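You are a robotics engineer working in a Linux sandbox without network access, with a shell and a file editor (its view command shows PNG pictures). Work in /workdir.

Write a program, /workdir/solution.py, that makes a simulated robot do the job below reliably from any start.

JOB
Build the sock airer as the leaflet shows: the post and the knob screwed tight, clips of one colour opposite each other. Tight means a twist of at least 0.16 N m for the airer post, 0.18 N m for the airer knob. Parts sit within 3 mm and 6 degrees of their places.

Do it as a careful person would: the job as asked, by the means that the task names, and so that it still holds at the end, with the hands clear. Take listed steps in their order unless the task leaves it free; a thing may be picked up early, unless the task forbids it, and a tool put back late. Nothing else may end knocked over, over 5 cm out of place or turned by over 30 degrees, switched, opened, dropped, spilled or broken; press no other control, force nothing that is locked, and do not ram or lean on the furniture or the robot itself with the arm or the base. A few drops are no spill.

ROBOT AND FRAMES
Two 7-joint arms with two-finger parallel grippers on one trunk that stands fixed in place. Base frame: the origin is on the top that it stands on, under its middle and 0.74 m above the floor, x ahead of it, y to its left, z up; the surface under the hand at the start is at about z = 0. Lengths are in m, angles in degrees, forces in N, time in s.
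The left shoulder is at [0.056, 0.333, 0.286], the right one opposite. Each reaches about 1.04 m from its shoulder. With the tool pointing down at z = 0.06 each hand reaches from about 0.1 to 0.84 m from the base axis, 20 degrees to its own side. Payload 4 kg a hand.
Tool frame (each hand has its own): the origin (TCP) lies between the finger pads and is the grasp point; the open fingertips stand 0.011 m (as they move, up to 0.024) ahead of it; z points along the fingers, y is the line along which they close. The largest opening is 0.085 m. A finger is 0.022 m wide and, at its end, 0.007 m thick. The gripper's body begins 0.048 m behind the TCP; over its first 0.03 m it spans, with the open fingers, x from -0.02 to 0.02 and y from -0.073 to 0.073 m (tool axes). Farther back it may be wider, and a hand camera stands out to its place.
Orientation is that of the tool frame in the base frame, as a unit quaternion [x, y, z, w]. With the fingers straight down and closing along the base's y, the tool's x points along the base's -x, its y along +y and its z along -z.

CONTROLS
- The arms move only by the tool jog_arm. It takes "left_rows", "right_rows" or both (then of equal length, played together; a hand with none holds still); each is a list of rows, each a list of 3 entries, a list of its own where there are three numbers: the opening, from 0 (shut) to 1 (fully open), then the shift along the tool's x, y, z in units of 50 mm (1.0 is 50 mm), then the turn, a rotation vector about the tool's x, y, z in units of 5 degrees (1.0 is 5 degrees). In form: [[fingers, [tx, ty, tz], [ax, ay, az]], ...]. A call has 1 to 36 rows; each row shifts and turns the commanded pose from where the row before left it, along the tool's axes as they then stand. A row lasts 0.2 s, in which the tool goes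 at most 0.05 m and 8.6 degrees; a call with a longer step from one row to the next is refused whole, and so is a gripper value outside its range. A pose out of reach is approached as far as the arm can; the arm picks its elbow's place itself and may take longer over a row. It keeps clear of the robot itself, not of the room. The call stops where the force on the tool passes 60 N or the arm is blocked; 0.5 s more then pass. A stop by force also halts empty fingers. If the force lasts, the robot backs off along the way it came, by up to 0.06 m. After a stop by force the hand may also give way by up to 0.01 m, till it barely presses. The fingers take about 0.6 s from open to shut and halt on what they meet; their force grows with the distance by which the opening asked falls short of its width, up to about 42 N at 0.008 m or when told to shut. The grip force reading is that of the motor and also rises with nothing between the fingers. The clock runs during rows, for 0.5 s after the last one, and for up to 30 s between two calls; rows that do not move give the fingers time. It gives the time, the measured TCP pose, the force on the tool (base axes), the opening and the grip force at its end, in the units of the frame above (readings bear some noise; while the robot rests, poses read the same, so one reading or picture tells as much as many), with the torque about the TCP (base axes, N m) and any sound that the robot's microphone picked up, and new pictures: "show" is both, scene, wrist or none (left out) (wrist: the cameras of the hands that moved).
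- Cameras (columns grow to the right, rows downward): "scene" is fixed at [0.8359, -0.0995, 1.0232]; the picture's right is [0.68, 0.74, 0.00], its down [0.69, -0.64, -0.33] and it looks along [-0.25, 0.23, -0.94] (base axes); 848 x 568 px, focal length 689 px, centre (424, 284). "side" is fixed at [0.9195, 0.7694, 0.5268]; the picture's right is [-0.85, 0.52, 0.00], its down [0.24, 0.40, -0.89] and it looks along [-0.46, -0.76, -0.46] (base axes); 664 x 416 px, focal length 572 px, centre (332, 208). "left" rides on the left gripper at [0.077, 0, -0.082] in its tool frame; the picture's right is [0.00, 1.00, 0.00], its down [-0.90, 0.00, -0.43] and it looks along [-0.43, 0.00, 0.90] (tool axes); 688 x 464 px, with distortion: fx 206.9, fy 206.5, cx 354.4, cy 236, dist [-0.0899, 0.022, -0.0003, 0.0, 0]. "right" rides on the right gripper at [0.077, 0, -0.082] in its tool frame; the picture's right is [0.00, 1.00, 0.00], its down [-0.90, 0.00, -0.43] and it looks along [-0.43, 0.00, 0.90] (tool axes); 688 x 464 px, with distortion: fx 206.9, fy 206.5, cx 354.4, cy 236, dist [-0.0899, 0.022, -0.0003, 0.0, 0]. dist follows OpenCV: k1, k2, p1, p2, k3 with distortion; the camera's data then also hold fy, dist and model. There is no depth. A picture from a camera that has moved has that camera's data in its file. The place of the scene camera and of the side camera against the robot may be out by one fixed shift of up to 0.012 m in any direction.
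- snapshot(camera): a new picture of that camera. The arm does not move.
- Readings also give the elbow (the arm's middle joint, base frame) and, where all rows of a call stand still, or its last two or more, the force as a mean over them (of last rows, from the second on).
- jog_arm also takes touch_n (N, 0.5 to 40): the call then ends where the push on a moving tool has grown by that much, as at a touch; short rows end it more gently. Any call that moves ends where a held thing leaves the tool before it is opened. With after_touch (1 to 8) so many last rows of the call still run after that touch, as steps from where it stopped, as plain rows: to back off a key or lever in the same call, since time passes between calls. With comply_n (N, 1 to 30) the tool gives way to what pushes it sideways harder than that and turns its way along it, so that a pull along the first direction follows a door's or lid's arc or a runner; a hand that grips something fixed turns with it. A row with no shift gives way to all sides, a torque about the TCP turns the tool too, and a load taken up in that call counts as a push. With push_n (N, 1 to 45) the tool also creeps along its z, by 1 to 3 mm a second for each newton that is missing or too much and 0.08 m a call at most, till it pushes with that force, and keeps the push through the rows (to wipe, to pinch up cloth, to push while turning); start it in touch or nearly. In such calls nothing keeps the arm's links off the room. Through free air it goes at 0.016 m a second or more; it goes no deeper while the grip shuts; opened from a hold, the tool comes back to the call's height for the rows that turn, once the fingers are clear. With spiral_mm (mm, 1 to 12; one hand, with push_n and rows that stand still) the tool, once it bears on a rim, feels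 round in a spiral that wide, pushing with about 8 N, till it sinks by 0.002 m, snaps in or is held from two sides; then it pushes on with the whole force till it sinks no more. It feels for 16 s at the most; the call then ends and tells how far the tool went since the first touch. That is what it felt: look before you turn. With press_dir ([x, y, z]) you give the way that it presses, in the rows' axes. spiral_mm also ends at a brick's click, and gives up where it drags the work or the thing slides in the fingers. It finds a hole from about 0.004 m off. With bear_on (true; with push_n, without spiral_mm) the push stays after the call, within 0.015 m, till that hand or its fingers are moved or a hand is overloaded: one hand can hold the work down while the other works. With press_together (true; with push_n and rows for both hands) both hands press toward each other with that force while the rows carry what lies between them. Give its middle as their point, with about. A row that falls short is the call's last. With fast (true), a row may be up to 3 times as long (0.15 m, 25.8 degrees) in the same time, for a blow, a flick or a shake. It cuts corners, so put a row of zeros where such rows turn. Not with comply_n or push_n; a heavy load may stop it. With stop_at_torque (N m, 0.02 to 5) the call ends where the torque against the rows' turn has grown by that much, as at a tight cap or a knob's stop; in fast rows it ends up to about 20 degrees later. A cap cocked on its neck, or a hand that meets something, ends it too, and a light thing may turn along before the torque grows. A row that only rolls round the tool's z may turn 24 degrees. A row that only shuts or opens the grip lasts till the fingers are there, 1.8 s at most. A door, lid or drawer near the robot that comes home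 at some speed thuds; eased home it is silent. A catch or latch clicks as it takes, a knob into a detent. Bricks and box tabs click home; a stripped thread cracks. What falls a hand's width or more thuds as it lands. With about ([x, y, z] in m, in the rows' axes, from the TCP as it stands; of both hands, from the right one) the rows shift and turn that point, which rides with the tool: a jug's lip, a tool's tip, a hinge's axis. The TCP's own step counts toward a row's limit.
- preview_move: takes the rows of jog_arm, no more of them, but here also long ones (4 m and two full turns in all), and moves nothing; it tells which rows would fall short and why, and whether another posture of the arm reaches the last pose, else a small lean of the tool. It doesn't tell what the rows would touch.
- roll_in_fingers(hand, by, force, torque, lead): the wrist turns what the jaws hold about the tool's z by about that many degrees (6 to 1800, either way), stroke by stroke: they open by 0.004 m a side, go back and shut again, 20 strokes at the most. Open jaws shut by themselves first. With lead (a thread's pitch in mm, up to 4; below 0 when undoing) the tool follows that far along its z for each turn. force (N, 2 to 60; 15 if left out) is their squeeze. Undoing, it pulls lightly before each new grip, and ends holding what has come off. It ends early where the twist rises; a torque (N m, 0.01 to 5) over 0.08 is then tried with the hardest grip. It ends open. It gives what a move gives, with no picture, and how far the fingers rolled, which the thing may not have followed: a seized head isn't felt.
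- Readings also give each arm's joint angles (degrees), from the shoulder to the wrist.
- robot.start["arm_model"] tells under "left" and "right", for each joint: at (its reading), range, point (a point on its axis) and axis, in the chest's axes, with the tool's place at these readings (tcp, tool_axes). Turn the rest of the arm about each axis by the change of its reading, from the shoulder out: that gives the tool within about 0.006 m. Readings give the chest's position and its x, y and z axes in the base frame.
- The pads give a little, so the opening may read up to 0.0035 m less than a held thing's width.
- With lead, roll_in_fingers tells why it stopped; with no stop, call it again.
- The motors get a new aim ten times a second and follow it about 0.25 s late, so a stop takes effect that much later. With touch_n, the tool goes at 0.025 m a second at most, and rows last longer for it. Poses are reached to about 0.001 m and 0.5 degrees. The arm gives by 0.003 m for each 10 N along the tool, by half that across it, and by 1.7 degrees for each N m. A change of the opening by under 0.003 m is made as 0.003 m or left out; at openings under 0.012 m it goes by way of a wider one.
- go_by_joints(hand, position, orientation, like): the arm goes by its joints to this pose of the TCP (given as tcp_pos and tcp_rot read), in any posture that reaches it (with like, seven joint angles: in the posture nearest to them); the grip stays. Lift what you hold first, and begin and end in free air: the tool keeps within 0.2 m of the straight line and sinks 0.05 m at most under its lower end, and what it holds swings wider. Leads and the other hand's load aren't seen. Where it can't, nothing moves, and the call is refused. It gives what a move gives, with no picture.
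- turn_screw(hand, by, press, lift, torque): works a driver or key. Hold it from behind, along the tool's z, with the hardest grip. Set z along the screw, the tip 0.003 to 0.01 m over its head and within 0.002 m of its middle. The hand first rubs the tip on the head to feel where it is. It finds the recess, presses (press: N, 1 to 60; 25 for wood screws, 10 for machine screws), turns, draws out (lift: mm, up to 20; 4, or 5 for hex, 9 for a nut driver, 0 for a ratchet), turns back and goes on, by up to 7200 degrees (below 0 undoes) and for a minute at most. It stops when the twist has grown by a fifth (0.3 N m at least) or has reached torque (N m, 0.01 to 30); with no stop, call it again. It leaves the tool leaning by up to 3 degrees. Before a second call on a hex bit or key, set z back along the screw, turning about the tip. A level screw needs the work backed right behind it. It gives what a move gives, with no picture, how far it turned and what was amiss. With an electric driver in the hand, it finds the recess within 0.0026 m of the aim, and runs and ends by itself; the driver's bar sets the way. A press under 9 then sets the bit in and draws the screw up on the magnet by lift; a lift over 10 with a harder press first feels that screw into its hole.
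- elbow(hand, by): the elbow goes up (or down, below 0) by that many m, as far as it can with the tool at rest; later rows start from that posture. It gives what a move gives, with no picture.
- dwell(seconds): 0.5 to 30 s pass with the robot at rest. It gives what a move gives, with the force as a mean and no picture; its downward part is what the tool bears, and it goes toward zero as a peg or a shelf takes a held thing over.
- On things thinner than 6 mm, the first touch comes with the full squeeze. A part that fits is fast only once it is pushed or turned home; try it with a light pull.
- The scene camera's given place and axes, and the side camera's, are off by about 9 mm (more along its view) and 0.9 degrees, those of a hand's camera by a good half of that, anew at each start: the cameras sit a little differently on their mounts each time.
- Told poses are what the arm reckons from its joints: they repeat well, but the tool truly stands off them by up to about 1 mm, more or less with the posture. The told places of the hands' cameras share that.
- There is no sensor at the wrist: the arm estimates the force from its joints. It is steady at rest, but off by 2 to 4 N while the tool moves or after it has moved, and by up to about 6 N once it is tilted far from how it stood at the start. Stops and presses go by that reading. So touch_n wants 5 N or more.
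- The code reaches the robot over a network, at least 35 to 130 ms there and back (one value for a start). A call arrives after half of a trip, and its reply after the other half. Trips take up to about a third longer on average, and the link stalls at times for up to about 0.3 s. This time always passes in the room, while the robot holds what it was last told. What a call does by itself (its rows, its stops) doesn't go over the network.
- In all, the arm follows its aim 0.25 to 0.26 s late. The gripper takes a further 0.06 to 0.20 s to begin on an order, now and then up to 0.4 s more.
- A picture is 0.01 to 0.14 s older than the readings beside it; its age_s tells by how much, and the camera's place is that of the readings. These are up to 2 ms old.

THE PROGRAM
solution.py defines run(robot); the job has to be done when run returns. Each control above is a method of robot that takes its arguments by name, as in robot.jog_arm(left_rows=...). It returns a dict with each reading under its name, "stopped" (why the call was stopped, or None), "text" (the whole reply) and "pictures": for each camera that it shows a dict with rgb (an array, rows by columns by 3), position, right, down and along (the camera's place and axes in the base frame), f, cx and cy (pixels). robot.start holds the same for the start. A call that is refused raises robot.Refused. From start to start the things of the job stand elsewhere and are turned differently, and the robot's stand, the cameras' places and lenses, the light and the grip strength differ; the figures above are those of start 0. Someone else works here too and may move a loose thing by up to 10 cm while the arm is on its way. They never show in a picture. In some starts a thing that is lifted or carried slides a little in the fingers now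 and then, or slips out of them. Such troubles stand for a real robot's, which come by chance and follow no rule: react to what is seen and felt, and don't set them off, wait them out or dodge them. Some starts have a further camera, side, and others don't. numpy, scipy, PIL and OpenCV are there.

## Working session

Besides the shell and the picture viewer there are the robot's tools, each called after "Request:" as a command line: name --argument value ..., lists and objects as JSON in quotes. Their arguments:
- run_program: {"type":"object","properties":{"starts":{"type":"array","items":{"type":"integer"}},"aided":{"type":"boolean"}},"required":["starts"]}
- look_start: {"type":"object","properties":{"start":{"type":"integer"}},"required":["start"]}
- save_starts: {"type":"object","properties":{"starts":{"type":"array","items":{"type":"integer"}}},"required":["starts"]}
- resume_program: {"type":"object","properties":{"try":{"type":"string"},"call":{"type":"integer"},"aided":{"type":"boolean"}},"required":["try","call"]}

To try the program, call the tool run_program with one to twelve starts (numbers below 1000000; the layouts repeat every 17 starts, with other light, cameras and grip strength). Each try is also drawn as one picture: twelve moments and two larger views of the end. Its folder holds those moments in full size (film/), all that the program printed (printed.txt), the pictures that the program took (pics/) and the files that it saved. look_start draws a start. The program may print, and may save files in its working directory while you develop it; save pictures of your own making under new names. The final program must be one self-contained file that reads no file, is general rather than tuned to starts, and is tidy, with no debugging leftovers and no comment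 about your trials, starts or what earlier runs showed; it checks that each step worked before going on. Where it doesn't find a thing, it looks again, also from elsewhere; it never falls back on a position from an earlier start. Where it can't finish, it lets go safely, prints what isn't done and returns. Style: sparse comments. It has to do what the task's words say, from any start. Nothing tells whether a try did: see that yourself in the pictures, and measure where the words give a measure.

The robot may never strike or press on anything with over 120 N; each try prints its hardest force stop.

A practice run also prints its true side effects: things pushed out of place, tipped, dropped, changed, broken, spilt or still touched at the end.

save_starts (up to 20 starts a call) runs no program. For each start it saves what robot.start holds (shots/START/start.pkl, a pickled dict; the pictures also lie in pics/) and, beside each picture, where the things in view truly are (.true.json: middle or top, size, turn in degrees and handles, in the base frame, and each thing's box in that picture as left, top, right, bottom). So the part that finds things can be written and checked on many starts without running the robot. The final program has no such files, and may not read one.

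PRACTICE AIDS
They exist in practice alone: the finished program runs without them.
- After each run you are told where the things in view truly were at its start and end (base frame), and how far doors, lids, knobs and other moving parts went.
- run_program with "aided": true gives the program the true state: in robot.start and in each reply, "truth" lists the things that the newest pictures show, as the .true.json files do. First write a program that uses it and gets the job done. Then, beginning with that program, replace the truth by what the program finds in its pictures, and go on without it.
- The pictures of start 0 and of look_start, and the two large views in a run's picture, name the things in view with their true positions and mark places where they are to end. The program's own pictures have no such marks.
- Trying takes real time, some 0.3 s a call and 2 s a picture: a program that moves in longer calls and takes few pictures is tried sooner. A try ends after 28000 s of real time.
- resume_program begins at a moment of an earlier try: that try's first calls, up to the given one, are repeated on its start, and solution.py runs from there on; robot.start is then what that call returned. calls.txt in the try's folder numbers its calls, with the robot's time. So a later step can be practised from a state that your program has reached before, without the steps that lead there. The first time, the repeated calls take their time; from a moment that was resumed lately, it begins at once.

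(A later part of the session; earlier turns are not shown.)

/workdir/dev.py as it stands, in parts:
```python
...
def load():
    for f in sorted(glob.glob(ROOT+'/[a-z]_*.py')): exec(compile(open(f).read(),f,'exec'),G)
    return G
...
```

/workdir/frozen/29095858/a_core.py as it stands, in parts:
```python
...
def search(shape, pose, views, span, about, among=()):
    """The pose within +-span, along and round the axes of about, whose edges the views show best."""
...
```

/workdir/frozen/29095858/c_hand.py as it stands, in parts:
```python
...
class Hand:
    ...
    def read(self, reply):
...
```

Request:
run_program --starts '[105,302,117,120,166,35]' --aided true

```text
start 105: the program ran to its end; ended at 1072 s after 569 calls; force stops 0; side effects: none; picture: runs/048_start105/film.png
truly, at the start (base frame, m): airer foot middle [0.469, -0.014, 0.021], turned -152.0 degrees; airer hub middle [0.467, -0.287, 0.014], turned 117.0 degrees; airer arm middle [0.608, 0.184, 0.07], turned 90.0 degrees; orange sock clip middle [0.608, 0.285, 0.047], turned 90.0 degrees; airer arm middle [0.552, 0.184, 0.07], turned 90.0 degrees; blue sock clip middle [0.496, 0.285, 0.047], turned 90.0 degrees; airer arm middle [0.496, 0.184, 0.07], turned 90.0 degrees; orange sock clip middle [0.552, 0.285, 0.047], turned 90.0 degrees; airer arm middle [0.44, 0.184, 0.07], turned 90.0 degrees; blue sock clip middle [0.44, 0.285, 0.047], turned 90.0 degrees; lock disc middle [0.597, -0.267, 0.009], turned 175.0 degrees; airer post middle [0.48, -0.404, 0.019], turned 156.0 degrees; airer knob middle [0.595, -0.35, 0.019], turned -124.0 degrees; airer arm tray middle [0.524, 0.225, 0.037], turned 90.0 degrees; sock airer leaflet middle [0.216, 0.008, 0.133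], turned 83.0 degrees
truly, at the end (base frame, m): airer foot middle [0.47, -0.015, 0.021], turned -167.0 degrees; airer hub middle [0.47, -0.015, 0.128], turned -133.0 degrees; airer arm middle [0.423, 0.029, 0.134], turned 136.0 degrees; orange sock clip middle [0.608, 0.285, 0.047], turned 90.0 degrees; airer arm middle [0.425, -0.063, 0.134], turned -133.0 degrees; blue sock clip middle [0.496, 0.285, 0.047], turned 90.0 degrees; airer arm middle [0.517, -0.06, 0.134], turned -43.0 degrees; orange sock clip middle [0.552, 0.285, 0.047], turned 90.0 degrees; airer arm middle [0.514, 0.031, 0.134], turned 46.0 degrees; blue sock clip middle [0.44, 0.285, 0.047], turned 90.0 degrees; lock disc middle [0.47, -0.015, 0.153], turned -112.0 degrees; airer post middle [0.47, -0.015, 0.1], turned -40.0 degrees; airer knob middle [0.47, -0.015, 0.177], turned -71.0 degrees; sock airer leaflet middle [0.216, 0.008, 0.133], turned 83.0 degrees; airer post tray middle [0.527, -0.329, 0.009], turned 82.0 degrees; blue pyjama top middle [0.496, 0.729, 0.035], its own corners (two of the hem, then the upper outer ends) [[0.472, 0.789, 0.001], [0.519, 0.738, 0.001], [0.485, 0.623, 0.001], [0.457, 0.704, 0.001]], the middle of its top edge [0.475, 0.713, 0.077], 17% lying open
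[569 t1072 p98] FAIL Trouble('the airer is not where it was') ['File "/workdir/dev.py", li

start 302: the program ran to its end; ended at 1001 s after 563 calls; force stops 0; side effects: none; picture: runs/048_start302/film.png
truly, at the start (base frame, m): airer foot middle [0.528, -0.095, 0.021], turned 163.0 degrees; airer hub middle [0.499, -0.369, 0.014], turned -84.0 degrees; airer arm middle [0.621, 0.138, 0.07], turned 99.0 degrees; orange sock clip middle [0.606, 0.238, 0.047], turned 99.0 degrees; airer arm middle [0.566, 0.13, 0.07], turned 99.0 degrees; blue sock clip middle [0.495, 0.222, 0.047], turned 99.0 degrees; airer arm middle [0.511, 0.121, 0.07], turned 99.0 degrees; orange sock clip middle [0.551, 0.23, 0.047], turned 99.0 degrees; airer arm middle [0.455, 0.113, 0.07], turned 99.0 degrees; blue sock clip middle [0.44, 0.213, 0.047], turned 99.0 degrees; lock disc middle [0.586, -0.329, 0.009], turned 98.0 degrees; airer post middle [0.554, -0.462, 0.019], turned 3.0 degrees; airer knob middle [0.6, -0.428, 0.023], turned 98.0 degrees; airer arm tray middle [0.532, 0.166, 0.037], turned 99.0 degrees; sock airer leaflet middle [0.223, 0.0, 0.133], turned 93.0 degrees; airer post tray middle [0.534, -0.388, 0.009], turned 98.0 degrees
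truly, at the end (base frame, m): airer foot middle [0.528, -0.096, 0.021], turned 156.0 degrees; airer hub middle [0.528, -0.096, 0.128], turned -46.0 degrees; airer arm middle [0.484, -0.049, 0.134], turned 133.0 degrees; orange sock clip middle [0.606, 0.238, 0.047], turned 99.0 degrees; airer arm middle [0.48, -0.141, 0.134], turned -137.0 degrees; blue sock clip middle [0.495, 0.222, 0.047], turned 99.0 degrees; airer arm middle [0.571, -0.144, 0.134], turned -48.0 degrees; orange sock clip middle [0.551, 0.23, 0.047], turned 99.0 degrees; airer arm middle [0.575, -0.052, 0.134], turned 43.0 degrees; blue sock clip middle [0.44, 0.213, 0.047], turned 99.0 degrees; lock disc middle [0.528, -0.096, 0.153], turned 177.0 degrees; airer post middle [0.528, -0.096, 0.1], turned -29.0 degrees; airer knob middle [0.528, -0.096, 0.177], turned 156.0 degrees; sock airer leaflet middle [0.223, 0.0, 0.133], turned 93.0 degrees; blue pyjama top middle [0.496, 0.679, 0.035], its own corners (two of the hem, then the upper outer ends) [[0.472, 0.739, 0.001], [0.519, 0.688, 0.001], [0.485, 0.573, 0.001], [0.457, 0.654, 0.001]], the middle of its top edge [0.474, 0.663, 0.077], 17% lying open; airer arm tray middle [0.532, 0.166, 0.037], turned 99.0 degrees
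[563 t1001 p103] FAIL Trouble('the airer is not where it was') ['File "/workdir/dev.py", l

start 117: the program ran to its end; ended at 1038 s after 580 calls; force stops 0; side effects: none; picture: runs/048_start117/film.png
truly, at the start (base frame, m): airer foot middle [0.441, 0.117, 0.021], turned 54.0 degrees; airer hub middle [0.401, -0.16, 0.014], turned -11.0 degrees; airer arm middle [0.566, 0.33, 0.07], turned 84.0 degrees; orange sock clip middle [0.577, 0.431, 0.047], turned 84.0 degrees; airer arm middle [0.51, 0.336, 0.07], turned 84.0 degrees; blue sock clip middle [0.465, 0.443, 0.047], turned 84.0 degrees; airer arm middle [0.455, 0.342, 0.07], turned 84.0 degrees; orange sock clip middle [0.521, 0.437, 0.047], turned 84.0 degrees; airer arm middle [0.399, 0.348, 0.07], turned 84.0 degrees; blue sock clip middle [0.41, 0.448, 0.047], turned 84.0 degrees; lock disc middle [0.504, -0.135, 0.009], turned -107.0 degrees; airer post middle [0.475, -0.2, 0.019], turned -136.0 degrees; airer knob middle [0.534, -0.225, 0.023], turned 90.0 degrees; sock airer leaflet middle [0.175, 0.02, 0.133], turned 95.0 degrees; airer arm tray middle [0.487, 0.38, 0.037], turned 84.0 degrees; airer post tray middle [0.474, -0.175, 0.009], turned 90.0 degrees
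truly, at the end (base frame, m): airer foot middle [0.443, 0.117, 0.021], turned 52.0 degrees; airer hub middle [0.443, 0.118, 0.128], turned 54.0 degrees; airer arm middle [0.392, 0.157, 0.134], turned 141.0 degrees; orange sock clip middle [0.577, 0.431, 0.047], turned 84.0 degrees; airer arm middle [0.405, 0.065, 0.134], turned -126.0 degrees; blue sock clip middle [0.465, 0.443, 0.047], turned 84.0 degrees; airer arm middle [0.495, 0.079, 0.134], turned -37.0 degrees; orange sock clip middle [0.521, 0.437, 0.047], turned 84.0 degrees; airer arm middle [0.481, 0.169, 0.134], turned 53.0 degrees; blue sock clip middle [0.41, 0.448, 0.047], turned 84.0 degrees; lock disc middle [0.443, 0.117, 0.153], turned -43.0 degrees; airer post middle [0.443, 0.117, 0.1], turned 104.0 degrees; airer knob middle [0.443, 0.117, 0.177], turned 147.0 degrees; sock airer leaflet middle [0.175, 0.02, 0.133], turned 95.0 degrees; airer post tray middle [0.474, -0.175, 0.009], turned 90.0 degrees; airer arm tray middle [0.487, 0.38, 0.037], turned 84.0 degrees
[580 t1038 p99] FAIL Trouble('the airer is not where it was') ['File "/workdir/dev.py", li

start 120: the program ran to its end; ended at 1101 s after 589 calls; force stops 0; side effects: none; picture: runs/048_start120/film.png
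truly, at the start (base frame, m): airer foot middle [0.462, -0.037, 0.021], turned -161.0 degrees; airer hub middle [0.467, -0.299, 0.014], turned 88.0 degrees; airer arm middle [0.605, 0.177, 0.07], turned 89.0 degrees; orange sock clip middle [0.607, 0.278, 0.047], turned 89.0 degrees; airer arm middle [0.549, 0.178, 0.07], turned 89.0 degrees; blue sock clip middle [0.495, 0.28, 0.047], turned 89.0 degrees; airer arm middle [0.493, 0.179, 0.07], turned 89.0 degrees; orange sock clip middle [0.551, 0.279, 0.047], turned 89.0 degrees; airer arm middle [0.437, 0.18, 0.07], turned 89.0 degrees; blue sock clip middle [0.439, 0.281, 0.047], turned 89.0 degrees; lock disc middle [0.555, -0.305, 0.009], turned 65.0 degrees; airer post middle [0.476, -0.433, 0.019], turned -20.0 degrees; airer knob middle [0.593, -0.373, 0.019], turned -122.0 degrees; airer arm tray middle [0.522, 0.219, 0.037], turned 89.0 degrees; sock airer leaflet middle [0.214, 0.023, 0.133], turned 95.0 degrees; airer post tray middle [0.525, -0.351, 0.009], turned 88.0 degrees
truly, at the end (base frame, m): airer foot middle [0.463, -0.039, 0.021], turned -163.0 degrees; airer hub middle [0.464, -0.039, 0.128], turned 130.0 degrees; airer arm middle [0.423, 0.012, 0.134], turned 129.0 degrees; orange sock clip middle [0.608, 0.278, 0.047], turned 89.0 degrees; airer arm middle [0.414, -0.08, 0.134], turned -140.0 degrees; blue sock clip middle [0.496, 0.28, 0.047], turned 89.0 degrees; airer arm middle [0.504, -0.089, 0.134], turned -51.0 degrees; orange sock clip middle [0.552, 0.279, 0.047], turned 89.0 degrees; airer arm middle [0.514, 0.002, 0.134], turned 39.0 degrees; blue sock clip middle [0.44, 0.281, 0.047], turned 89.0 degrees; lock disc middle [0.464, -0.039, 0.153], turned 171.0 degrees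; airer post middle [0.463, -0.039, 0.1], turned -39.0 degrees; airer knob middle [0.463, -0.039, 0.177], turned -69.0 degrees; sock airer leaflet middle [0.214, 0.023, 0.133], turned 95.0 degrees; airer post tray middle [0.525, -0.351, 0.009], turned 88.0 degrees; blue pyjama top middle [0.496, 0.729, 0.035], its own corners (two of the hem, then the upper outer ends) [[0.472, 0.789, 0.001], [0.519, 0.738, 0.001], [0.485, 0.623, 0.001], [0.457, 0.704, 0.001]], the middle of its top edge [0.474, 0.713, 0.077], 17% lying open
[589 t1101 p102] FAIL Trouble('the airer is not where it was') ['File "/workdir/dev.py", l

start 166: the program ran to its end; ended at 1128 s after 644 calls; force stops 0; side effects: none; picture: runs/048_start166/film.png
truly, at the start (base frame, m): airer foot middle [0.528, -0.095, 0.021], turned 163.0 degrees; airer hub middle [0.499, -0.369, 0.014], turned -84.0 degrees; airer arm middle [0.621, 0.138, 0.07], turned 99.0 degrees; orange sock clip middle [0.606, 0.239, 0.047], turned 99.0 degrees; airer arm middle [0.566, 0.13, 0.07], turned 99.0 degrees; blue sock clip middle [0.495, 0.222, 0.047], turned 99.0 degrees; airer arm middle [0.51, 0.122, 0.07], turned 99.0 degrees; orange sock clip middle [0.551, 0.23, 0.047], turned 99.0 degrees; airer arm middle [0.455, 0.113, 0.07], turned 99.0 degrees; blue sock clip middle [0.44, 0.213, 0.047], turned 99.0 degrees; lock disc middle [0.586, -0.329, 0.009], turned 98.0 degrees; airer post middle [0.554, -0.462, 0.019], turned 3.0 degrees; airer knob middle [0.601, -0.428, 0.023], turned 98.0 degrees; airer arm tray middle [0.532, 0.167, 0.037], turned 99.0 degrees; sock airer leaflet middle [0.223, 0.0, 0.133], turned 93.0 degrees; airer post tray middle [0.534, -0.387, 0.009],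 turned 98.0 degrees
truly, at the end (base frame, m): airer foot middle [0.532, -0.096, 0.021], turned 161.0 degrees; airer hub middle [0.532, -0.096, 0.128], turned -34.0 degrees; airer arm middle [0.48, -0.058, 0.134], turned 144.0 degrees; orange sock clip middle [0.606, 0.238, 0.047], turned 99.0 degrees; airer arm middle [0.496, -0.15, 0.134], turned -124.0 degrees; blue sock clip middle [0.495, 0.222, 0.047], turned 99.0 degrees; airer arm middle [0.584, -0.135, 0.134], turned -38.0 degrees; orange sock clip middle [0.55, 0.23, 0.047], turned 99.0 degrees; airer arm middle [0.57, -0.044, 0.134], turned 53.0 degrees; blue sock clip middle [0.44, 0.213, 0.047], turned 99.0 degrees; lock disc middle [0.532, -0.096, 0.153], turned -171.0 degrees; airer post middle [0.532, -0.096, 0.1], turned -3.0 degrees; airer knob middle [0.532, -0.096, 0.178], turned 175.0 degrees; sock airer leaflet middle [0.223, 0.0, 0.133], turned 93.0 degrees; blue pyjama top middle [0.496, 0.679, 0.035], its own corners (two of the hem, then the upper outer ends) [[0.472, 0.739, 0.001], [0.519, 0.688, 0.001], [0.485, 0.573, 0.001], [0.457, 0.654, 0.001]], the middle of its top edge [0.474, 0.663, 0.077], 17% lying open; airer arm tray middle [0.531, 0.166, 0.037], turned 99.0 degrees
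[644 t1128 p111] FAIL Trouble('the airer is not where it was') ['File "/workdir/dev.py", l

start 35: the program ran to its end; ended at 1036 s after 549 calls; force stops 0; side effects: none; picture: runs/048_start35/film.png
truly, at the start (base frame, m): airer foot middle [0.462, -0.037, 0.021], turned -161.0 degrees; airer hub middle [0.467, -0.299, 0.014], turned 88.0 degrees; airer arm middle [0.605, 0.177, 0.07], turned 89.0 degrees; orange sock clip middle [0.607, 0.278, 0.047], turned 89.0 degrees; airer arm middle [0.549, 0.178, 0.07], turned 89.0 degrees; blue sock clip middle [0.495, 0.28, 0.047], turned 89.0 degrees; airer arm middle [0.493, 0.179, 0.07], turned 89.0 degrees; orange sock clip middle [0.551, 0.279, 0.047], turned 89.0 degrees; airer arm middle [0.437, 0.18, 0.07], turned 89.0 degrees; blue sock clip middle [0.439, 0.281, 0.047], turned 89.0 degrees; lock disc middle [0.555, -0.305, 0.009], turned 65.0 degrees; airer post middle [0.476, -0.433, 0.019], turned -20.0 degrees; airer knob middle [0.593, -0.373, 0.019], turned -122.0 degrees; airer arm tray middle [0.522, 0.219, 0.037], turned 89.0 degrees; sock airer leaflet middle [0.214, 0.023, 0.133], turned 95.0 degrees; airer post tray middle [0.525, -0.351, 0.009], turned 88.0 degrees
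truly, at the end (base frame, m): airer foot middle [0.466, -0.037, 0.021], turned -169.0 degrees; airer hub middle [0.467, -0.036, 0.128], turned 122.0 degrees; airer arm middle [0.433, 0.019, 0.134], turned 122.0 degrees; orange sock clip middle [0.607, 0.278, 0.047], turned 89.0 degrees; airer arm middle [0.412, -0.071, 0.134], turned -148.0 degrees; blue sock clip middle [0.495, 0.28, 0.047], turned 89.0 degrees; airer arm middle [0.5, -0.091, 0.134], turned -59.0 degrees; orange sock clip middle [0.551, 0.279, 0.047], turned 89.0 degrees; airer arm middle [0.522, -0.003, 0.134], turned 31.0 degrees; blue sock clip middle [0.439, 0.281, 0.047], turned 89.0 degrees; lock disc middle [0.467, -0.037, 0.153], turned 100.0 degrees; airer post middle [0.466, -0.037, 0.1], turned -48.0 degrees; airer knob middle [0.466, -0.037, 0.177], turned -70.0 degrees; sock airer leaflet middle [0.214, 0.023, 0.133], turned 95.0 degrees; airer post tray middle [0.525, -0.351, 0.009], turned 88.0 degrees; blue pyjama top middle [0.496, 0.729, 0.035], its own corners (two of the hem, then the upper outer ends) [[0.472, 0.789, 0.001], [0.519, 0.738, 0.001], [0.485, 0.623, 0.001], [0.457, 0.704, 0.001]], the middle of its top edge [0.474, 0.713, 0.077], 17% lying open
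[549 t1036 p97] FAIL Trouble('the airer is not where it was') ['File "/workdir/dev.py", li
```

```bash
cd /workdir && for s in 105 302 117 120 166 35; do echo == $s; grep -E 'EXP|FAIL|TROUBLE|NOTE twist' runs/048_start$s/log.txt | sed -E 's/ +/ /g' | cut -c1-330; done; tail -12 runs/048_start302/log.txt | sed -E 's/ +/ /g' | cut -c1-200
```

```text
== 105
[103 t249 p20] NOTE twist 0.24 -0.15 False
[432 t868 p84] NOTE twist 0.55 0.03 True
[440 t875 p86] EXP start [-0.4 -0.3 -0.3 -0.2] hub 4.2 [469.3 -14.9] foot -165 post -82 hub -176 disc -155 knob -114 [0, 0, 0, 0]
[452 t894 p87] EXP skewed 0 -7 [-1.7 -0.2 -0.3 -0.1] hub 2.2 [470.7 -15.7] foot -167 post -84 hub -178 disc -157 knob -116 [0, 0, 0, -2]
[463 t910 p88] EXP pinched 0 [-1.7 -0.2 -0.4 -0.2] hub 3.7 [470.7 -16.1] foot -167 post -83 hub -176 disc -155 knob -115 [0, -1, 0, -2]
[474 t926 p89] EXP pinched 0 [-1.5 -0.2 -0.4 -0.2] hub 5.4 [470.5 -15.8] foot -167 post -81 hub -175 disc -154 knob -113 [0, 0, 0, -1]
[485 t942 p90] EXP pinched 0 [-1.3 -0.2 -0.4 -0.2] hub 7.5 [470.5 -16. ] foot -167 post -79 hub -173 disc -151 knob -111 [0, 0, 0, -1]
[496 t958 p91] EXP skewed 1 -7 [-1.3 -0.5 -0.2 -0.2] hub 3.1 [470.6 -15.7] foot -167 post -83 hub -177 disc -156 knob -115 [0, 0, 0, -1]
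[507 t975 p92] EXP skewed 2 5 [-1.2 -0.4 -0.2 -0.2] hub 6.6 [470.6 -15.7] foot -167 post -80 hub -173 disc -152 knob -112 [-1, -1, -1, -2]
[519 t994 p93] EXP skewed 3 -9 [-1.3 -0.4 -0.2 -1.4] hub 1.7 [470.7 -15.5] foot -167 post -85 hub -178 disc -157 knob -116 [-2, 0, -1, -1]
[530 t1010 p94] EXP pinched 3 [-1.3 -0.4 -0.2 -1.3] hub 3.1 [470.7 -15.8] foot -167 post -83 hub -177 disc -156 knob -115 [-1, 0, 0, -1]
[541 t1026 p95] EXP pinched 3 [-1.2 -0.3 -0.1 -1.2] hub 4.3 [470.7 -15.8] foot -167 post -82 hub -176 disc -155 knob -114 [-1, 0, 0, -1]
[552 t1042 p96] EXP pinched 3 [-1.2 -0.3 -0.2 -1. ] hub 6.1 [470.7 -15.8] foot -167 post -80 hub -174 disc -153 knob -112 [-1, 0, 0, -1]
[564 t1066 p97] EXP undo twist 0.08
[569 t1072 p98] FAIL Trouble('the airer is not where it was') ['File "/workdir/dev.py", line 75, in main', 'ir/dev.py", line 163, in push_experiment', 'ile "/workdir/dev.py", line 150, in look', '095858/e_job.py", line 465, in arm_skews', '58/e_job.py", line 101, in look_at_airer', 'n/29095858/e_job.py", line 95, in locate']
== 302
[104 t252 p20] NOTE twist 0.10 0.15 True
[308 t550 p64] NOTE TROUBLE an arm is nowhere to be seen
[460 t857 p92] NOTE twist 0.64 0.19 True
[468 t864 p94] EXP start [-0.2 -0.3 -0.3 -0.2] hub -1.3 [526.2 -94. ] foot 159 post -74 hub -91 disc 132 knob 110 [-1, -1, -1, -1]
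[479 t881 p95] EXP skewed 0 -7 [-0.8 -0.3 -0.4 -0.2] hub -3.4 [527.4 -95.3] foot 156 post -76 hub -94 disc 130 knob 108 [0, 0, 0, 0]
[490 t897 p96] EXP skewed 1 -7 [-0.8 -4.2 -0.2 -0.2] hub -3.9 [527.2 -95.6] foot 156 post -76 hub -94 disc 130 knob 108 [0, 0, -4, -1]
[501 t911 p97] EXP pinched 1 [-0.8 -3.3 -0.3 -0.2] hub -1.3 [526.8 -95.7] foot 156 post -74 hub -91 disc 132 knob 111 [-1, -1, -4, -1]
[512 t924 p98] EXP pinched 1 [-0.7 -2.3 -0.3 -0.2] hub 1.8 [526.9 -95.9] foot 156 post -71 hub -88 disc 135 knob 114 [0, -1, -3, -1]
[523 t938 p99] EXP pinched 1 [-0.9 -1.8 -0.3 -0.2] hub 4.7 [527.1 -95.6] foot 156 post -68 hub -85 disc 138 knob 116 [-1, -1, -2, -1]
[534 t954 p100] EXP skewed 2 5 [-0.8 -1.7 -0.2 -0.1] hub 8.1 [527.1 -95.6] foot 156 post -64 hub -82 disc 142 knob 120 [0, 0, -2, -1]
[545 t971 p101] EXP skewed 3 -9 [-0.8 -1.8 -0.4 -0.8] hub 1.9 [527. -95.5] foot 156 post -71 hub -88 disc 135 knob 114 [-1, -1, -2, -1]
[557 t995 p102] EXP undo twist -0.14
[563 t1001 p103] FAIL Trouble('the airer is not where it was') ['File "/workdir/dev.py", line 75, in main', 'ir/dev.py", line 163, in push_experiment', 'ile "/workdir/dev.py", line 150, in look', '095858/e_job.py", line 465, in arm_skews', '58/e_job.py", line 101, in look_at_airer', 'n/29095858/e_job.py", line 95, in locate']
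== 117
[48 t62 p12] NOTE TROUBLE a part is not where it was
[123 t264 p24] NOTE twist 0.58 0.04 False
[438 t822 p85] NOTE twist 0.66 0.04 False
[448 t836 p87] EXP start [-5.8 -0.6 -0.9 -3.2] hub 4.6 [442.5 117.3] foot 52 post 55 hub 5 disc -92 knob 98 [-3, -1, -1, -6]
[459 t853 p88] EXP skewed 0 -7 [-6.3 -0.8 -0.8 -3.1] hub 4.4 [442.5 117.3] foot 52 post 55 hub 4 disc -92 knob 98 [-3, 0, 0, -6]
[470 t868 p89] EXP pinched 0 [-3.7 -0.7 -0.9 -3. ] hub 6.4 [442.4 117.4] foot 52 post 57 hub 6 disc -90 knob 100 [-3, 0, 0, -3]
[481 t885 p90] EXP pinched 0 [-1.9 -0.7 -0.9 -3. ] hub 8.6 [442.5 117.2] foot 52 post 59 hub 9 disc -88 knob 102 [-4, -1, -1, -2]
[492 t900 p91] EXP pinched 0 [-0.4 -0.6 -0.8 -3. ] hub 10.2 [442.4 117.5] foot 52 post 61 hub 10 disc -86 knob 103 [-3, -1, 0, 0]
[503 t917 p92] EXP skewed 1 -7 [-0.3 -0.7 -0.8 -3.1] hub 4.7 [442.5 117.3] foot 52 post 55 hub 5 disc -92 knob 98 [-3, -1, -1, -1]
[514 t933 p93] EXP skewed 2 5 [-0.5 -0.7 0.4 -3. ] hub 7.4 [442.4 117.2] foot 52 post 58 hub 7 disc -89 knob 101 [-3, 1, 0, 0]
[525 t949 p94] EXP skewed 3 -9 [-0.6 -0.6 0.4 -3.7] hub 4.3 [442.6 117.3] foot 52 post 55 hub 4 disc -92 knob 98 [-3, 1, 0, 0]
[536 t964 p95] EXP pinched 3 [-0.6 -0.6 0.5 -3.3] hub 5.9 [442.4 117.4] foot 52 post 56 hub 6 disc -91 knob 99 [-3, 0, -1, -1]
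[547 t979 p96] EXP pinched 3 [-0.6 -0.7 0.5 -3. ] hub 9.0 [442.5 117.3] foot 52 post 59 hub 9 disc -88 knob 102 [-3, 0, -1, -1]
[558 t995 p97] EXP pinched 3 [-0.5 -0.6 0.5 -2.6] hub 13.1 [442.5 117.4] foot 52 post 64 hub 13 disc -83 knob 106 [-3, 1, 0, 0]
[573 t1026 p98] EXP undo twist -0.09
[580 t1038 p99] FAIL Trouble('the airer is not where it was') ['File "/workdir/dev.py", line 75, in main', 'ir/dev.py", line 163, in push_experiment', 'ile "/workdir/dev.py", line 150, in look', '095858/e_job.py", line 465, in arm_skews', '58/e_job.py", line 101, in look_at_airer', 'n/29095858/e_job.py", line 95, in locate']
== 120
[105 t262 p20] NOTE twist 0.21 0.05 False
[109 t268 p20] NOTE twist -0.06 0.05 True
[337 t626 p67] NOTE TROUBLE a part is not where it was
[454 t899 p88] NOTE twist 0.67 0.01 False
[462 t907 p90] EXP start [-0.1 -0.2 -0.1 0.3] hub -1.9 [462.8 -37.9] foot -161 post -81 hub 88 disc 129 knob -111 [0, 0, 0, 0]
[473 t925 p91] EXP skewed 0 -7 [-1.8 -0.2 -0.2 0.4] hub -4.2 [464.1 -39.3] foot -163 post -83 hub 86 disc 127 knob -114 [0, 0, 0, -2]
[484 t941 p92] EXP pinched 0 [-1.8 -0.2 -0.2 0.3] hub -2.8 [463.9 -39.2] foot -163 post -82 hub 87 disc 128 knob -112 [0, 0, 0, -2]
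[495 t957 p93] EXP pinched 0 [-1.7 -0.2 -0.1 0.3] hub -1.1 [464. -39.2] foot -163 post -80 hub 89 disc 130 knob -111 [0, 0, 0, -2]
[506 t973 p94] EXP pinched 0 [-1.3 -0.1 -0.1 0.3] hub 1.4 [463.9 -39.1] foot -163 post -78 hub 91 disc 133 knob -108 [1, 0, 0, -1]
[517 t990 p95] EXP skewed 1 -7 [-1.3 -1.8 -0.1 0.2] hub -2.6 [463.9 -39.4] foot -163 post -82 hub 87 disc 128 knob -112 [1, 0, -1, -1]
[528 t1005 p96] EXP pinched 1 [-1.3 -1.3 -0.1 0.2] hub -1.7 [463.8 -39.2] foot -163 post -81 hub 88 disc 129 knob -111 [1, 0, -1, -1]
[539 t1020 p97] EXP pinched 1 [-1.2 -0.9 -0. 0.3] hub -0.9 [463.8 -39.2] foot -163 post -80 hub 89 disc 130 knob -110 [0, 0, -1, -1]
[550 t1037 p98] EXP skewed 2 5 [-1.3 -1. -0.2 0.3] hub 2.8 [464. -38.9] foot -163 post -76 hub 93 disc 134 knob -107 [0, 0, -1, -2]
[561 t1055 p99] EXP skewed 3 -9 [-1.3 -1. -0.1 -1.4] hub -2.0 [464. -39.2] foot -163 post -81 hub 88 disc 129 knob -111 [-1, 0, -1, -1]
[572 t1071 p100] EXP pinched 3 [-1.3 -1. -0.1 -0.8] hub -1.1 [463.8 -39.1] foot -163 post -80 hub 89 disc 130 knob -110 [-1, 0, -1, -1]
[584 t1096 p101] EXP undo twist -0.11
[589 t1101 p102] FAIL Trouble('the airer is not where it was') ['File "/workdir/dev.py", line 75, in main', 'ir/dev.py", line 163, in push_experiment', 'ile "/workdir/dev.py", line 150, in look', '095858/e_job.py", line 465, in arm_skews', '58/e_job.py", line 101, in look_at_airer', 'n/29095858/e_job.py", line 95, in locate']
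== 166
[107 t269 p21] NOTE twist -0.12 0.05 True
[316 t577 p67] NOTE TROUBLE a part is not where it was
[408 t707 p84] NOTE TROUBLE a part is not where it was
[476 t894 p94] NOTE twist 0.52 -0.12 False
[484 t902 p96] EXP start [-3.1 -5.6 0.3 -2. ] hub -11.1 [531.2 -93.1] foot 163 post -70 hub -101 disc 122 knob 108 [-2, 0, -6, -3]
[495 t919 p97] EXP skewed 0 -7 [-3.5 -5.4 0.2 -2. ] hub -12.4 [531.7 -94. ] foot 161 post -71 hub -103 disc 120 knob 106 [-2, 1, -5, -3]
[506 t934 p98] EXP pinched 0 [-3.3 -5.2 0.3 -1.8] hub -10.2 [531.5 -94.1] foot 161 post -69 hub -100 disc 123 knob 109 [-2, 0, -6, -4]
[517 t949 p99] EXP pinched 0 [-3.2 -5.1 0.2 -1.9] hub -7.1 [531.7 -94. ] foot 161 post -66 hub -97 disc 126 knob 112 [-2, 0, -5, -3]
[528 t964 p100] EXP pinched 0 [-2.9 -4.9 0.4 -1.8] hub -2.8 [531.4 -94.2] foot 161 post -62 hub -93 disc 130 knob 116 [-2, 0, -5, -3]
[539 t980 p101] EXP skewed 1 -7 [-3. -4.9 0.4 -1.9] hub -3.6 [531.6 -94.2] foot 161 post -62 hub -94 disc 129 knob 115 [-2, 1, -5, -3]
[550 t994 p102] EXP pinched 1 [-3.1 -4.4 0.3 -1.9] hub 0.4 [531.6 -94. ] foot 161 post -59 hub -90 disc 133 knob 119 [-2, 0, -4, -3]
[561 t1008 p103] EXP pinched 1 [-3. -4.3 0.3 -1.9] hub 5.6 [531.6 -94.1] foot 161 post -53 hub -85 disc 139 knob 124 [-1, 1, -4, -3]
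[572 t1022 p104] EXP pinched 1 [-3. -4.2 0.4 -1.9] hub 12.7 [531.7 -94.2] foot 161 post -46 hub -77 disc 146 knob 132 [-2, 0, -5, -3]
[583 t1037 p105] EXP skewed 2 5 [-2.9 -4.1 0.6 -1.6] hub 15.7 [531.7 -94.3] foot 161 post -43 hub -74 disc 149 knob 135 [-2, 0, -5, -3]
[594 t1053 p106] EXP skewed 3 -9 [-3.2 -4.2 0.3 -1.9] hub 8.9 [531.6 -94.3] foot 161 post -50 hub -81 disc 142 knob 128 [-2, 0, -5, -3]
[605 t1068 p107] EXP pinched 3 [-3. -4.1 0.3 -1.9] hub 10.2 [531.9 -94.4] foot 161 post -49 hub -80 disc 143 knob 129 [-2, 0, -4, -3]
[616 t1084 p108] EXP pinched 3 [-3.1 -4.2 0.3 -2. ] hub 12.0 [531.6 -94.1] foot 161 post -47 hub -78 disc 145 knob 131 [-2, 0, -4, -3]
[627 t1100 p109] EXP pinched 3 [-3. -4.2 0.4 -2. ] hub 14.6 [531.6 -94.1] foot 161 post -44 hub -76 disc 148 knob 133 [-2, 1, -4, -3]
[639 t1124 p110] EXP undo twist -0.07
[644 t1128 p111] FAIL Trouble('the airer is not where it was') ['File "/workdir/dev.py", line 75, in main', 'ir/dev.py", line 163, in push_experiment', 'ile "/workdir/dev.py", line 150, in look', '095858/e_job.py", line 465, in arm_skews', '58/e_job.py", line 101, in look_at_airer', 'n/29095858/e_job.py", line 95, in locate']
== 35
[105 t260 p20] NOTE twist 0.43 0.14 False
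[331 t614 p66] NOTE TROUBLE a part is not where it was
[446 t880 p86] NOTE twist 0.60 -0.01 False
[454 t887 p88] EXP start [-0.2 -0.1 -0.2 -0.3] hub -4.7 [465. -35.8] foot -164 post -85 hub 85 disc 63 knob -107 [0, 0, 0, 0]
[465 t904 p89] EXP skewed 0 -7 [-1.5 0.1 -0.1 -0.2] hub -7.0 [466. -37.4] foot -166 post -87 hub 83 disc 61 knob -109 [0, 0, 0, -1]
[476 t921 p90] EXP pinched 0 [-1.7 -0.1 -0.2 -0.3] hub -6.3 [465.8 -37.3] foot -166 post -86 hub 84 disc 62 knob -109 [-1, 0, 0, -2]
[487 t937 p91] EXP pinched 0 [-1.3 0.1 -0. -0.2] hub -4.3 [465.6 -37.1] foot -166 post -84 hub 86 disc 64 knob -107 [0, 0, 0, -2]
[498 t953 p92] EXP pinched 0 [-1.4 -0.1 -0.2 -0.3] hub -2.4 [465.7 -37.3] foot -166 post -82 hub 88 disc 66 knob -105 [-1, -1, -1, -2]
[509 t970 p93] EXP skewed 1 -7 [-1.3 -0.4 -0.1 -0.3] hub -6.5 [465.9 -37.2] foot -166 post -86 hub 84 disc 62 knob -109 [-1, -1, -1, -2]
[520 t987 p94] EXP skewed 2 5 [-1.3 -0.4 0. -0.3] hub -3.3 [465.7 -37.1] foot -166 post -83 hub 87 disc 65 knob -106 [-1, 0, -1, -2]
[532 t1006 p95] EXP skewed 3 -9 [-1.4 -0.5 0.1 -0.5] hub -9.4 [467.3 -35.7] foot -169 post -90 hub 81 disc 59 knob -112 [-1, 0, -1, -2]
[544 t1031 p96] EXP undo twist -0.23
[549 t1036 p97] FAIL Trouble('the airer is not where it was') ['File "/workdir/dev.py", line 75, in main', 'ir/dev.py", line 163, in push_experiment', 'ile "/workdir/dev.py", line 150, in look', '095858/e_job.py", line 465, in arm_skews', '58/e_job.py", line 101, in look_at_airer', 'n/29095858/e_job.py", line 95, in locate']
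[556 t994 p102] jog_arm r 28 {'push_n': 20, 'bear_on': True} [527.6 -96.8 205.8] F [0.4, 1.3, 20.9] Tz 0.05 w 4.10 q [ 30 33 6 80 -4 66 -47] 
[557 t995 p102] jog_arm r 2 [526. -98.6 195.1] F [0.4, -0.6, 6.4] Tz 0.19 w 47.20 q [ 30 34 6 81 -4 65 -48] 
[557 t995 p102] EXP undo twist -0.14
[558 t996 p102] jog_arm r 4 [524.2 -97.9 217.1] F [-0.1, 1.4, 0.1] Tz -0.05 w 46.10 q [ 30 32 6 79 -3 69 -48] 
[559 t997 p102] jog_arm r 2 [526.4 -98.6 219.9] F [-1.4, 0.3, 0.1] Tz 0.03 w 46.10 q [ 30 32 6 78 -3 69 -48] 
[560 t998 p102] jog_arm r 2 [526.2 -98.4 235.5] F [-1.0, 0.9, -0.1] Tz 0.04 w 46.10 q [ 30 32 6 77 -3 72 -48] 
[561 t1000 p102] jog_arm r 4 [461.4 -58.3 243.4] F [1.3, -0.2, 1.3] Tz 0.23 w 46.10 q [ 38 27 6 84 -3 70 -61] 
[563 t1001 p103] fit HUB [103] 0.32 [526.73 -95.27 117.92] tilt 0.00 hd 7.44 d [-0.47 0.07 -0.08 0. 0. 5.65]
[563 t1001 p103] fit HUB [103] 0.34 [526. -89.07 118. ] tilt 0.00 hd 7.71 d [-1. 6.29 -0. 0. 0. 5.93]
[563 t1001 p103] fit HUB [103] 0.34 [527.8 -97.39 117.95] tilt 0.00 hd -17.06 d [ 0.54 -2.08 -0.05 0. 0. -18.85]
[563 t1001 p103] fit HUB [103] 0.26 [526.17 -89.92 117.93] tilt 0.00 hd 8.40 d [-0.86 -0.19 -0.07 0. 0. 6.61]
[563 t1001 p103] FAIL Trouble('the airer is not where it was') ['File "/workdir/dev.py", line 75, in main', 'ir/dev.py", line 163, in push_experiment', 'ile "/workdir/dev.py", line 150, in look', '095
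```

```bash
cd /workdir
cat > t_slide.py <<'E'
import glob,re,sys,pickle,numpy as np
wrap=lambda a,p=360:(a+p/2)%p-p/2
def tr(d,n):
    t=pickle.load(open(f'{d}/v{n:03d}.pkl','rb')).get('truth') or []
    return {x['name'].split()[-1]:x for x in t if 'centre' in x}
rows=[]
for d in sorted(glob.glob('runs/03[6-9]_start*')+glob.glob('runs/0[4-9]*_start*')):
    try: log=open(d+'/log.txt').read()
    except: continue
    if len(sys.argv)>1 and d[5:8] not in sys.argv[1:]: continue
    m=re.search(r'p(\d+)\] STEP \d+ tightening the knob',log)
    if not m: continue
    P=r'p(\d+)\] NOTE skews \[(.*?)\] \[(.*?)\] (\S+)'
    a=re.findall(P,log[:m.start()]); b=re.findall(P,log[m.start():])
    if not a or not b: continue
    f=lambda s:np.array(s.split(),float)
    A,B=tr(d,int(a[-1][0])),tr(d,int(b[0][0]))
    if not all(k in A and k in B for k in('foot','post','hub','disc','knob')): continue
    D={k:wrap(B[k]['yaw']-A[k]['yaw']) for k in('foot','post','hub','disc','knob')}
    ch=f(b[0][1])-f(a[-1][1]); seg=log[m.start():]
    l=re.search(r"jog_arm r 28 .*? \[(.*?)\] F (\[.*?\]) Tz (\S+)",seg); l0=re.findall(r"jog_arm r 4 \{'push.*? \[(.*?)\] F (\[.*?\]) Tz (\S+)",seg)
    seat=-wrap(A['knob']['yaw']-A['post']['yaw'])
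    rows.append((ch.min(),f"{d[5:8]}.{d[14:]:4} {ch.round(1)} foot {D['foot']:.0f} post-foot {D['post']-D['foot']:.0f} hub-post {D['hub']-D['post']:.0f} disc-hub {D['disc']-D['hub']:.0f} knob-disc {D['knob']-D['disc']:.0f} k-p {seat:.0f} F0 {l0[0][1] if l0 else ''} F {l[2] if l else ''} disc off {(1000*(np.array(A['disc']['centre'])-A['post']['centre']))[:2].round()}"))
for _,r in sorted(rows): print(re.sub(r'\[ ','[',re.sub(' +',' ',r)))
E
python3 t_slide.py
```

```text
048.117 [-5.7 -0.4 -0.8 -3.1] foot 0 post-foot 0 hub-post -8 disc-hub -2 knob-disc -18 k-p -71 F0 [-4.1, -3.8, 21.1] F [-2.8, -4.3, 19.5] disc off [0. -1.]
037.105 [-2.2 -0.7 -0.4 -5.6] foot -5 post-foot -1 hub-post -13 disc-hub -1 knob-disc -17 k-p 78 F0 [-6.7, -6.8, 20.1] F [-8.9, -4.6, 19.4] disc off [1. -1.]
048.166 [-3. -5.5 0.3 -1.8] foot 0 post-foot 0 hub-post -11 disc-hub 0 knob-disc -16 k-p 155 F0 [-5.0, -3.1, 21.9] F [-3.2, -2.2, 18.8] disc off [-1. 0.]
046.166 [-2.3 -2. -0.3 -2.2] foot -1 post-foot 0 hub-post 2 disc-hub -5 knob-disc -23 k-p 148 F0 [-3.4, -1.5, 22.0] F [-4.7, -1.8, 17.7] disc off [0. 0.]
040.120 [-1.3 -2. -0.9 -0.9] foot 0 post-foot 0 hub-post 1 disc-hub -1 knob-disc -35 k-p -7 F0 [-0.8, -0.9, 20.6] F [1.4, 0.3, 0.2] disc off [-1. -1.]
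040.117 [-0.8 -0.7 -1.4 -0.4] foot 0 post-foot -1 hub-post 3 disc-hub -2 knob-disc -29 k-p 96 F0 [-4.0, -4.3, 21.8] F [-5.8, -4.1, 18.7] disc off [1. -1.]
037.106 [-0.2 -0.2 -0.2 -0.7] foot 0 post-foot -2 hub-post 3 disc-hub -4 knob-disc -36 k-p 145 F0 [-4.6, -4.7, 19.9] F [-0.6, -2.8, 19.2] disc off [0. -1.]
036.26 [-0.5 -0.3 -0.4 -0.3] foot -1 post-foot -2 hub-post 0 disc-hub -1 knob-disc -57 k-p 158 F0 [-7.8, -6.4, 19.4] F [-7.6, -6.5, 21.1] disc off [0. 1.]
037.107 [0. 0.4 -0.5 -0.3] foot -1 post-foot 0 hub-post 1 disc-hub -2 knob-disc -25 k-p 166 F0 [-6.7, -7.9, 19.4] F [-3.4, -5.3, 20.2] disc off [0. 1.]
036.35 [-0.1 -0.2 -0.4 -0.3] foot 0 post-foot -5 hub-post 1 disc-hub -1 knob-disc -17 k-p 3 F0 [-6.6, -5.1, 20.2] F [0.1, -1.1, 2.2] disc off [0. 0.]
048.105 [-0.4 -0.1 -0.2 -0. ] foot -1 post-foot 0 hub-post -1 disc-hub 0 knob-disc -32 k-p -1 F0 [-1.0, -1.3, 20.2] F [-1.9, -1.6, -1.0] disc off [0. 0.]
037.108 [-0.3 -0.1 -0.3 -0.3] foot 0 post-foot 0 hub-post 0 disc-hub -1 knob-disc -33 k-p 161 F0 [-5.6, -5.3, 20.3] F [-4.0, -3.9, 19.6] disc off [0. -1.]
046.167 [-0.3 -0.1 -0.1 0.1] foot 0 post-foot 0 hub-post 0 disc-hub -1 knob-disc -36 k-p 5 F0 [-3.3, -0.9, 20.2] F [-2.2, 0.0, 18.8] disc off [0. 0.]
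036.28 [-0.1 -0.3 -0.3 -0.1] foot -2 post-foot 1 hub-post -1 disc-hub -1 knob-disc -37 k-p 153 F0 [-3.3, -4.9, 20.1] F [-7.2, -5.4, 20.1] disc off [0. 0.]
046.162 [-0.3 -0.2 -0.2 -0.2] foot 0 post-foot 0 hub-post 0 disc-hub 0 knob-disc -28 k-p 161 F0 [0.5, -0.7, 19.6] F [1.9, 0.1, -0.9] disc off [-1. 0.]
036.29 [-0.1 -0.1 -0.3 -0.1] foot -1 post-foot 0 hub-post 1 disc-hub 0 knob-disc -33 k-p -29 F0 [-3.4, -3.0, 19.5] F [-3.9, -3.7, 19.1] disc off [-1. -1.]
040.122 [-0.2 -0.1 -0.3 -0.2] foot 0 post-foot 0 hub-post -1 disc-hub 1 knob-disc -24 k-p 4 F0 [-5.8, -1.6, 21.3] F [0.6, 0.6, 19.3] disc off [-1. 0.]
040.127 [-0.1 -0.2 -0.2 -0.3] foot 0 post-foot 0 hub-post -1 disc-hub 0 knob-disc -21 k-p 21 F0 [-4.4, -2.1, 20.5] F [-4.9, -2.7, 20.5] disc off [0. -1.]
040.121 [-0.2 -0.1 -0.2 -0.3] foot -2 post-foot 0 hub-post 0 disc-hub 0 knob-disc -32 k-p 148 F0 [-2.9, -3.3, 21.2] F [-1.8, -2.7, 2.1] disc off [0. 0.]
046.160 [-0.2 0. -0.3 -0.1] foot 0 post-foot 0 hub-post 0 disc-hub -1 knob-disc -29 k-p -148 F0 [-2.8, -3.4, 21.5] F [-4.5, -3.5, 19.7] disc off [0. 0.]
046.165 [-0.3 -0.1 -0. 0. ] foot 0 post-foot 0 hub-post 0 disc-hub -1 knob-disc -29 k-p 135 F0 [1.6, 0.1, 20.7] F [-2.5, -1.5, 17.9] disc off [0. 0.]
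036.24 [-0.1 -0.3 -0.2 -0.2] foot 0 post-foot -2 hub-post 0 disc-hub 0 knob-disc -21 k-p -141 F0 [-2.1, -4.2, 20.2] F [-1.2, -3.2, 19.6] disc off [0. 0.]
040.116 [-0.2 -0.1 -0.1 -0. ] foot 0 post-foot 0 hub-post -1 disc-hub 0 knob-disc -15 k-p -17 F0 [-2.2, -2.8, 21.7] F [-1.5, -1.4, 0.9] disc off [0. 0.]
046.171 [-0.2 -0.2 -0.2 -0.2] foot 0 post-foot 0 hub-post 0 disc-hub -1 knob-disc -35 k-p -4 F0 [-4.6, -2.6, 21.0] F [-4.1, -3.2, 20.6] disc off [0. -1.]
040.128 [-0.2 0. -0.1 -0.1] foot 0 post-foot 0 hub-post 0 disc-hub 0 knob-disc -35 k-p 159 F0 [0.6, -0.1, 19.7] F [-0.2, -0.6, 18.2] disc off [0. 0.]
037.110 [-0.1 -0.2 -0.1 -0.1] foot 0 post-foot 0 hub-post 0 disc-hub 0 knob-disc -32 k-p -8 F0 [-6.5, -5.1, 20.6] F [-3.8, -5.7, 21.6] disc off [0. 0.]
048.120 [-0.2 -0.1 -0.2 -0.1] foot 0 post-foot -2 hub-post 0 disc-hub 0 knob-disc -31 k-p -1 F0 [-1.7, -2.6, 19.6] F [-0.1, -1.6, 19.1] disc off [1. -1.]
048.35 [-0.2 -0.1 -0.2 -0.1] foot 0 post-foot 0 hub-post 0 disc-hub -1 knob-disc -28 k-p -7 F0 [-4.2, -3.0, 21.5] F [-4.4, -4.1, 19.5] disc off [0. 0.]
046.161 [-0.2 0. -0.1 -0. ] foot 0 post-foot -1 hub-post 1 disc-hub 0 knob-disc -36 k-p -22 F0 [-5.0, -6.1, 22.4] F [-3.6, -4.1, 19.0] disc off [0. -1.]
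046.163 [-0.2 0.1 -0.1 0.1] foot 0 post-foot -1 hub-post 0 disc-hub 0 knob-disc -34 k-p -172 F0 [-2.0, -4.7, 21.3] F [-4.4, -5.6, 18.7] disc off [0. 0.]
046.169 [-0.2 -0. -0.1 -0. ] foot 0 post-foot 0 hub-post 0 disc-hub -1 knob-disc -28 k-p -1 F0 [-3.7, -2.6, 21.1] F [-5.6, -2.9, 21.1] disc off [0. -1.]
037.104 [-0.1 -0.1 -0.2 -0. ] foot 0 post-foot 0 hub-post 0 disc-hub -1 knob-disc -32 k-p 151 F0 [-3.7, -3.5, 20.3] F [-6.1, -4.0, 20.8] disc off [1. 0.]
036.22 [0. 0. -0.2 0.1] foot -4 post-foot 0 hub-post 1 disc-hub 0 knob-disc -35 k-p 178 F0 [-8.3, -6.5, 20.4] F [-9.1, -4.9, 19.5] disc off [-1. 0.]
036.23 [-0.2 -0.1 -0.1 -0.2] foot -1 post-foot -3 hub-post 0 disc-hub -1 knob-disc -32 k-p 161 F0 [-3.5, -3.1, 19.4] F [0.0, -0.3, -0.2] disc off [0. 1.]
037.103 [-0.1 -0.2 -0.1 -0.2] foot 0 post-foot -1 hub-post 0 disc-hub -1 knob-disc -35 k-p -5 F0 [-8.5, -2.5, 19.0] F [-8.4, -4.4, 19.3] disc off [-1. 0.]
046.164 [-0.2 -0. -0.1 -0.1] foot 0 post-foot 0 hub-post 0 disc-hub -1 knob-disc -19 k-p -159 F0 [-1.2, 0.4, 20.0] F [1.7, 1.5, 19.9] disc off [0. 0.]
046.168 [-0.2 0.1 0.1 0.1] foot 0 post-foot 0 hub-post -1 disc-hub 0 knob-disc -30 k-p 162 F0 [-0.6, -1.7, 21.6] F [-0.4, -2.3, 18.9] disc off [0. 0.]
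040.126 [-0.1 -0.1 -0. -0.2] foot 0 post-foot 0 hub-post 0 disc-hub -1 knob-disc -32 k-p -148 F0 [-0.7, -3.2, 21.6] F [0.0, -2.7, 18.3] disc off [1. 1.]
048.302 [-0.1 -0.1 -0.2 -0.1] foot 0 post-foot -1 hub-post 1 disc-hub -1 knob-disc -30 k-p 146 F0 [-4.1, -3.0, 20.9] F [-0.4, 0.5, 1.1] disc off [0. 0.]
037.112 [-0.1 -0.2 -0.1 -0.1] foot 0 post-foot -1 hub-post 1 disc-hub 0 knob-disc -32 k-p -169 F0 [-8.8, -6.8, 20.8] F [-8.1, -5.7, 20.4] disc off [-1. 0.]
046.170 [-0.1 0.1 0.1 0.1] foot 1 post-foot -1 hub-post 0 disc-hub 0 knob-disc -34 k-p 153 F0 [3.2, 3.5, 19.6] F [2.7, 2.7, 20.6] disc off [0. 0.]
036.33 [-0.1 0.1 0. 0.1] foot -5 post-foot -3 hub-post 1 disc-hub -2 knob-disc -30 k-p -12 F0 [-7.4, -4.9, 20.0] F [-8.7, 0.5, 17.9] disc off [0. 1.]
040.115 [-0. -0. -0.1 -0.1] foot 0 post-foot 1 hub-post -1 disc-hub 0 knob-disc -28 k-p 149 F0 [-0.1, 1.3, 20.1] F [0.8, 1.4, 18.3] disc off [0. 0.]
040.119 [-0. -0.1 0. -0.1] foot 0 post-foot 0 hub-post 0 disc-hub 0 knob-disc -26 k-p 163 F0 [-4.0, -4.5, 21.3] F [-4.7, -4.1, 19.2] disc off [0. 0.]
037.109 [-0.1 -0.1 0.1 -0.1] foot 0 post-foot -2 hub-post 0 disc-hub 0 knob-disc -32 k-p -155 F0 [-4.1, -3.7, 19.5] F [-5.0, -4.8, 19.7] disc off [-1. 0.]
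040.118 [-0.1 -0.1 0. 0. ] foot 0 post-foot 0 hub-post 0 disc-hub 0 knob-disc -34 k-p -2 F0 [-1.6, -3.6, 21.6] F [-1.5, -3.4, 19.9] disc off [0. -1.]
040.123 [-0.1 -0. -0.1 -0.1] foot 0 post-foot -1 hub-post 1 disc-hub 0 knob-disc -17 k-p -177 F0 [-2.3, -1.8, 21.8] F [-1.0, -0.1, -0.4] disc off [-1. 0.]
036.34 [-0. -0.1 -0. 0. ] foot 0 post-foot 0 hub-post -1 disc-hub 0 knob-disc -30 k-p 167 F0 [-6.2, -5.6, 19.6] F [-5.9, -4.8, 19.5] disc off [-1. -1.]
037.102 [0. -0. -0.1 -0. ] foot 0 post-foot 0 hub-post 0 disc-hub 0 knob-disc -31 k-p 172 F0 [-5.9, -6.4, 19.4] F [-5.5, -4.8, 19.5] disc off [0. 1.]
037.111 [0. 0.1 0. 0. ] foot 0 post-foot -1 hub-post 1 disc-hub -1 knob-disc -27 k-p 156 F0 [-3.7, -2.4, 20.0] F [-0.2, -0.3, 0.5] disc off [0. 1.]
037.113 [0.2 0.2 0.3 0.3] foot 0 post-foot 0 hub-post -1 disc-hub 0 knob-disc -28 k-p 167 F0 [-3.1, -0.6, 19.5] F [-5.6, -2.9, 20.3] disc off [0. 0.]
```

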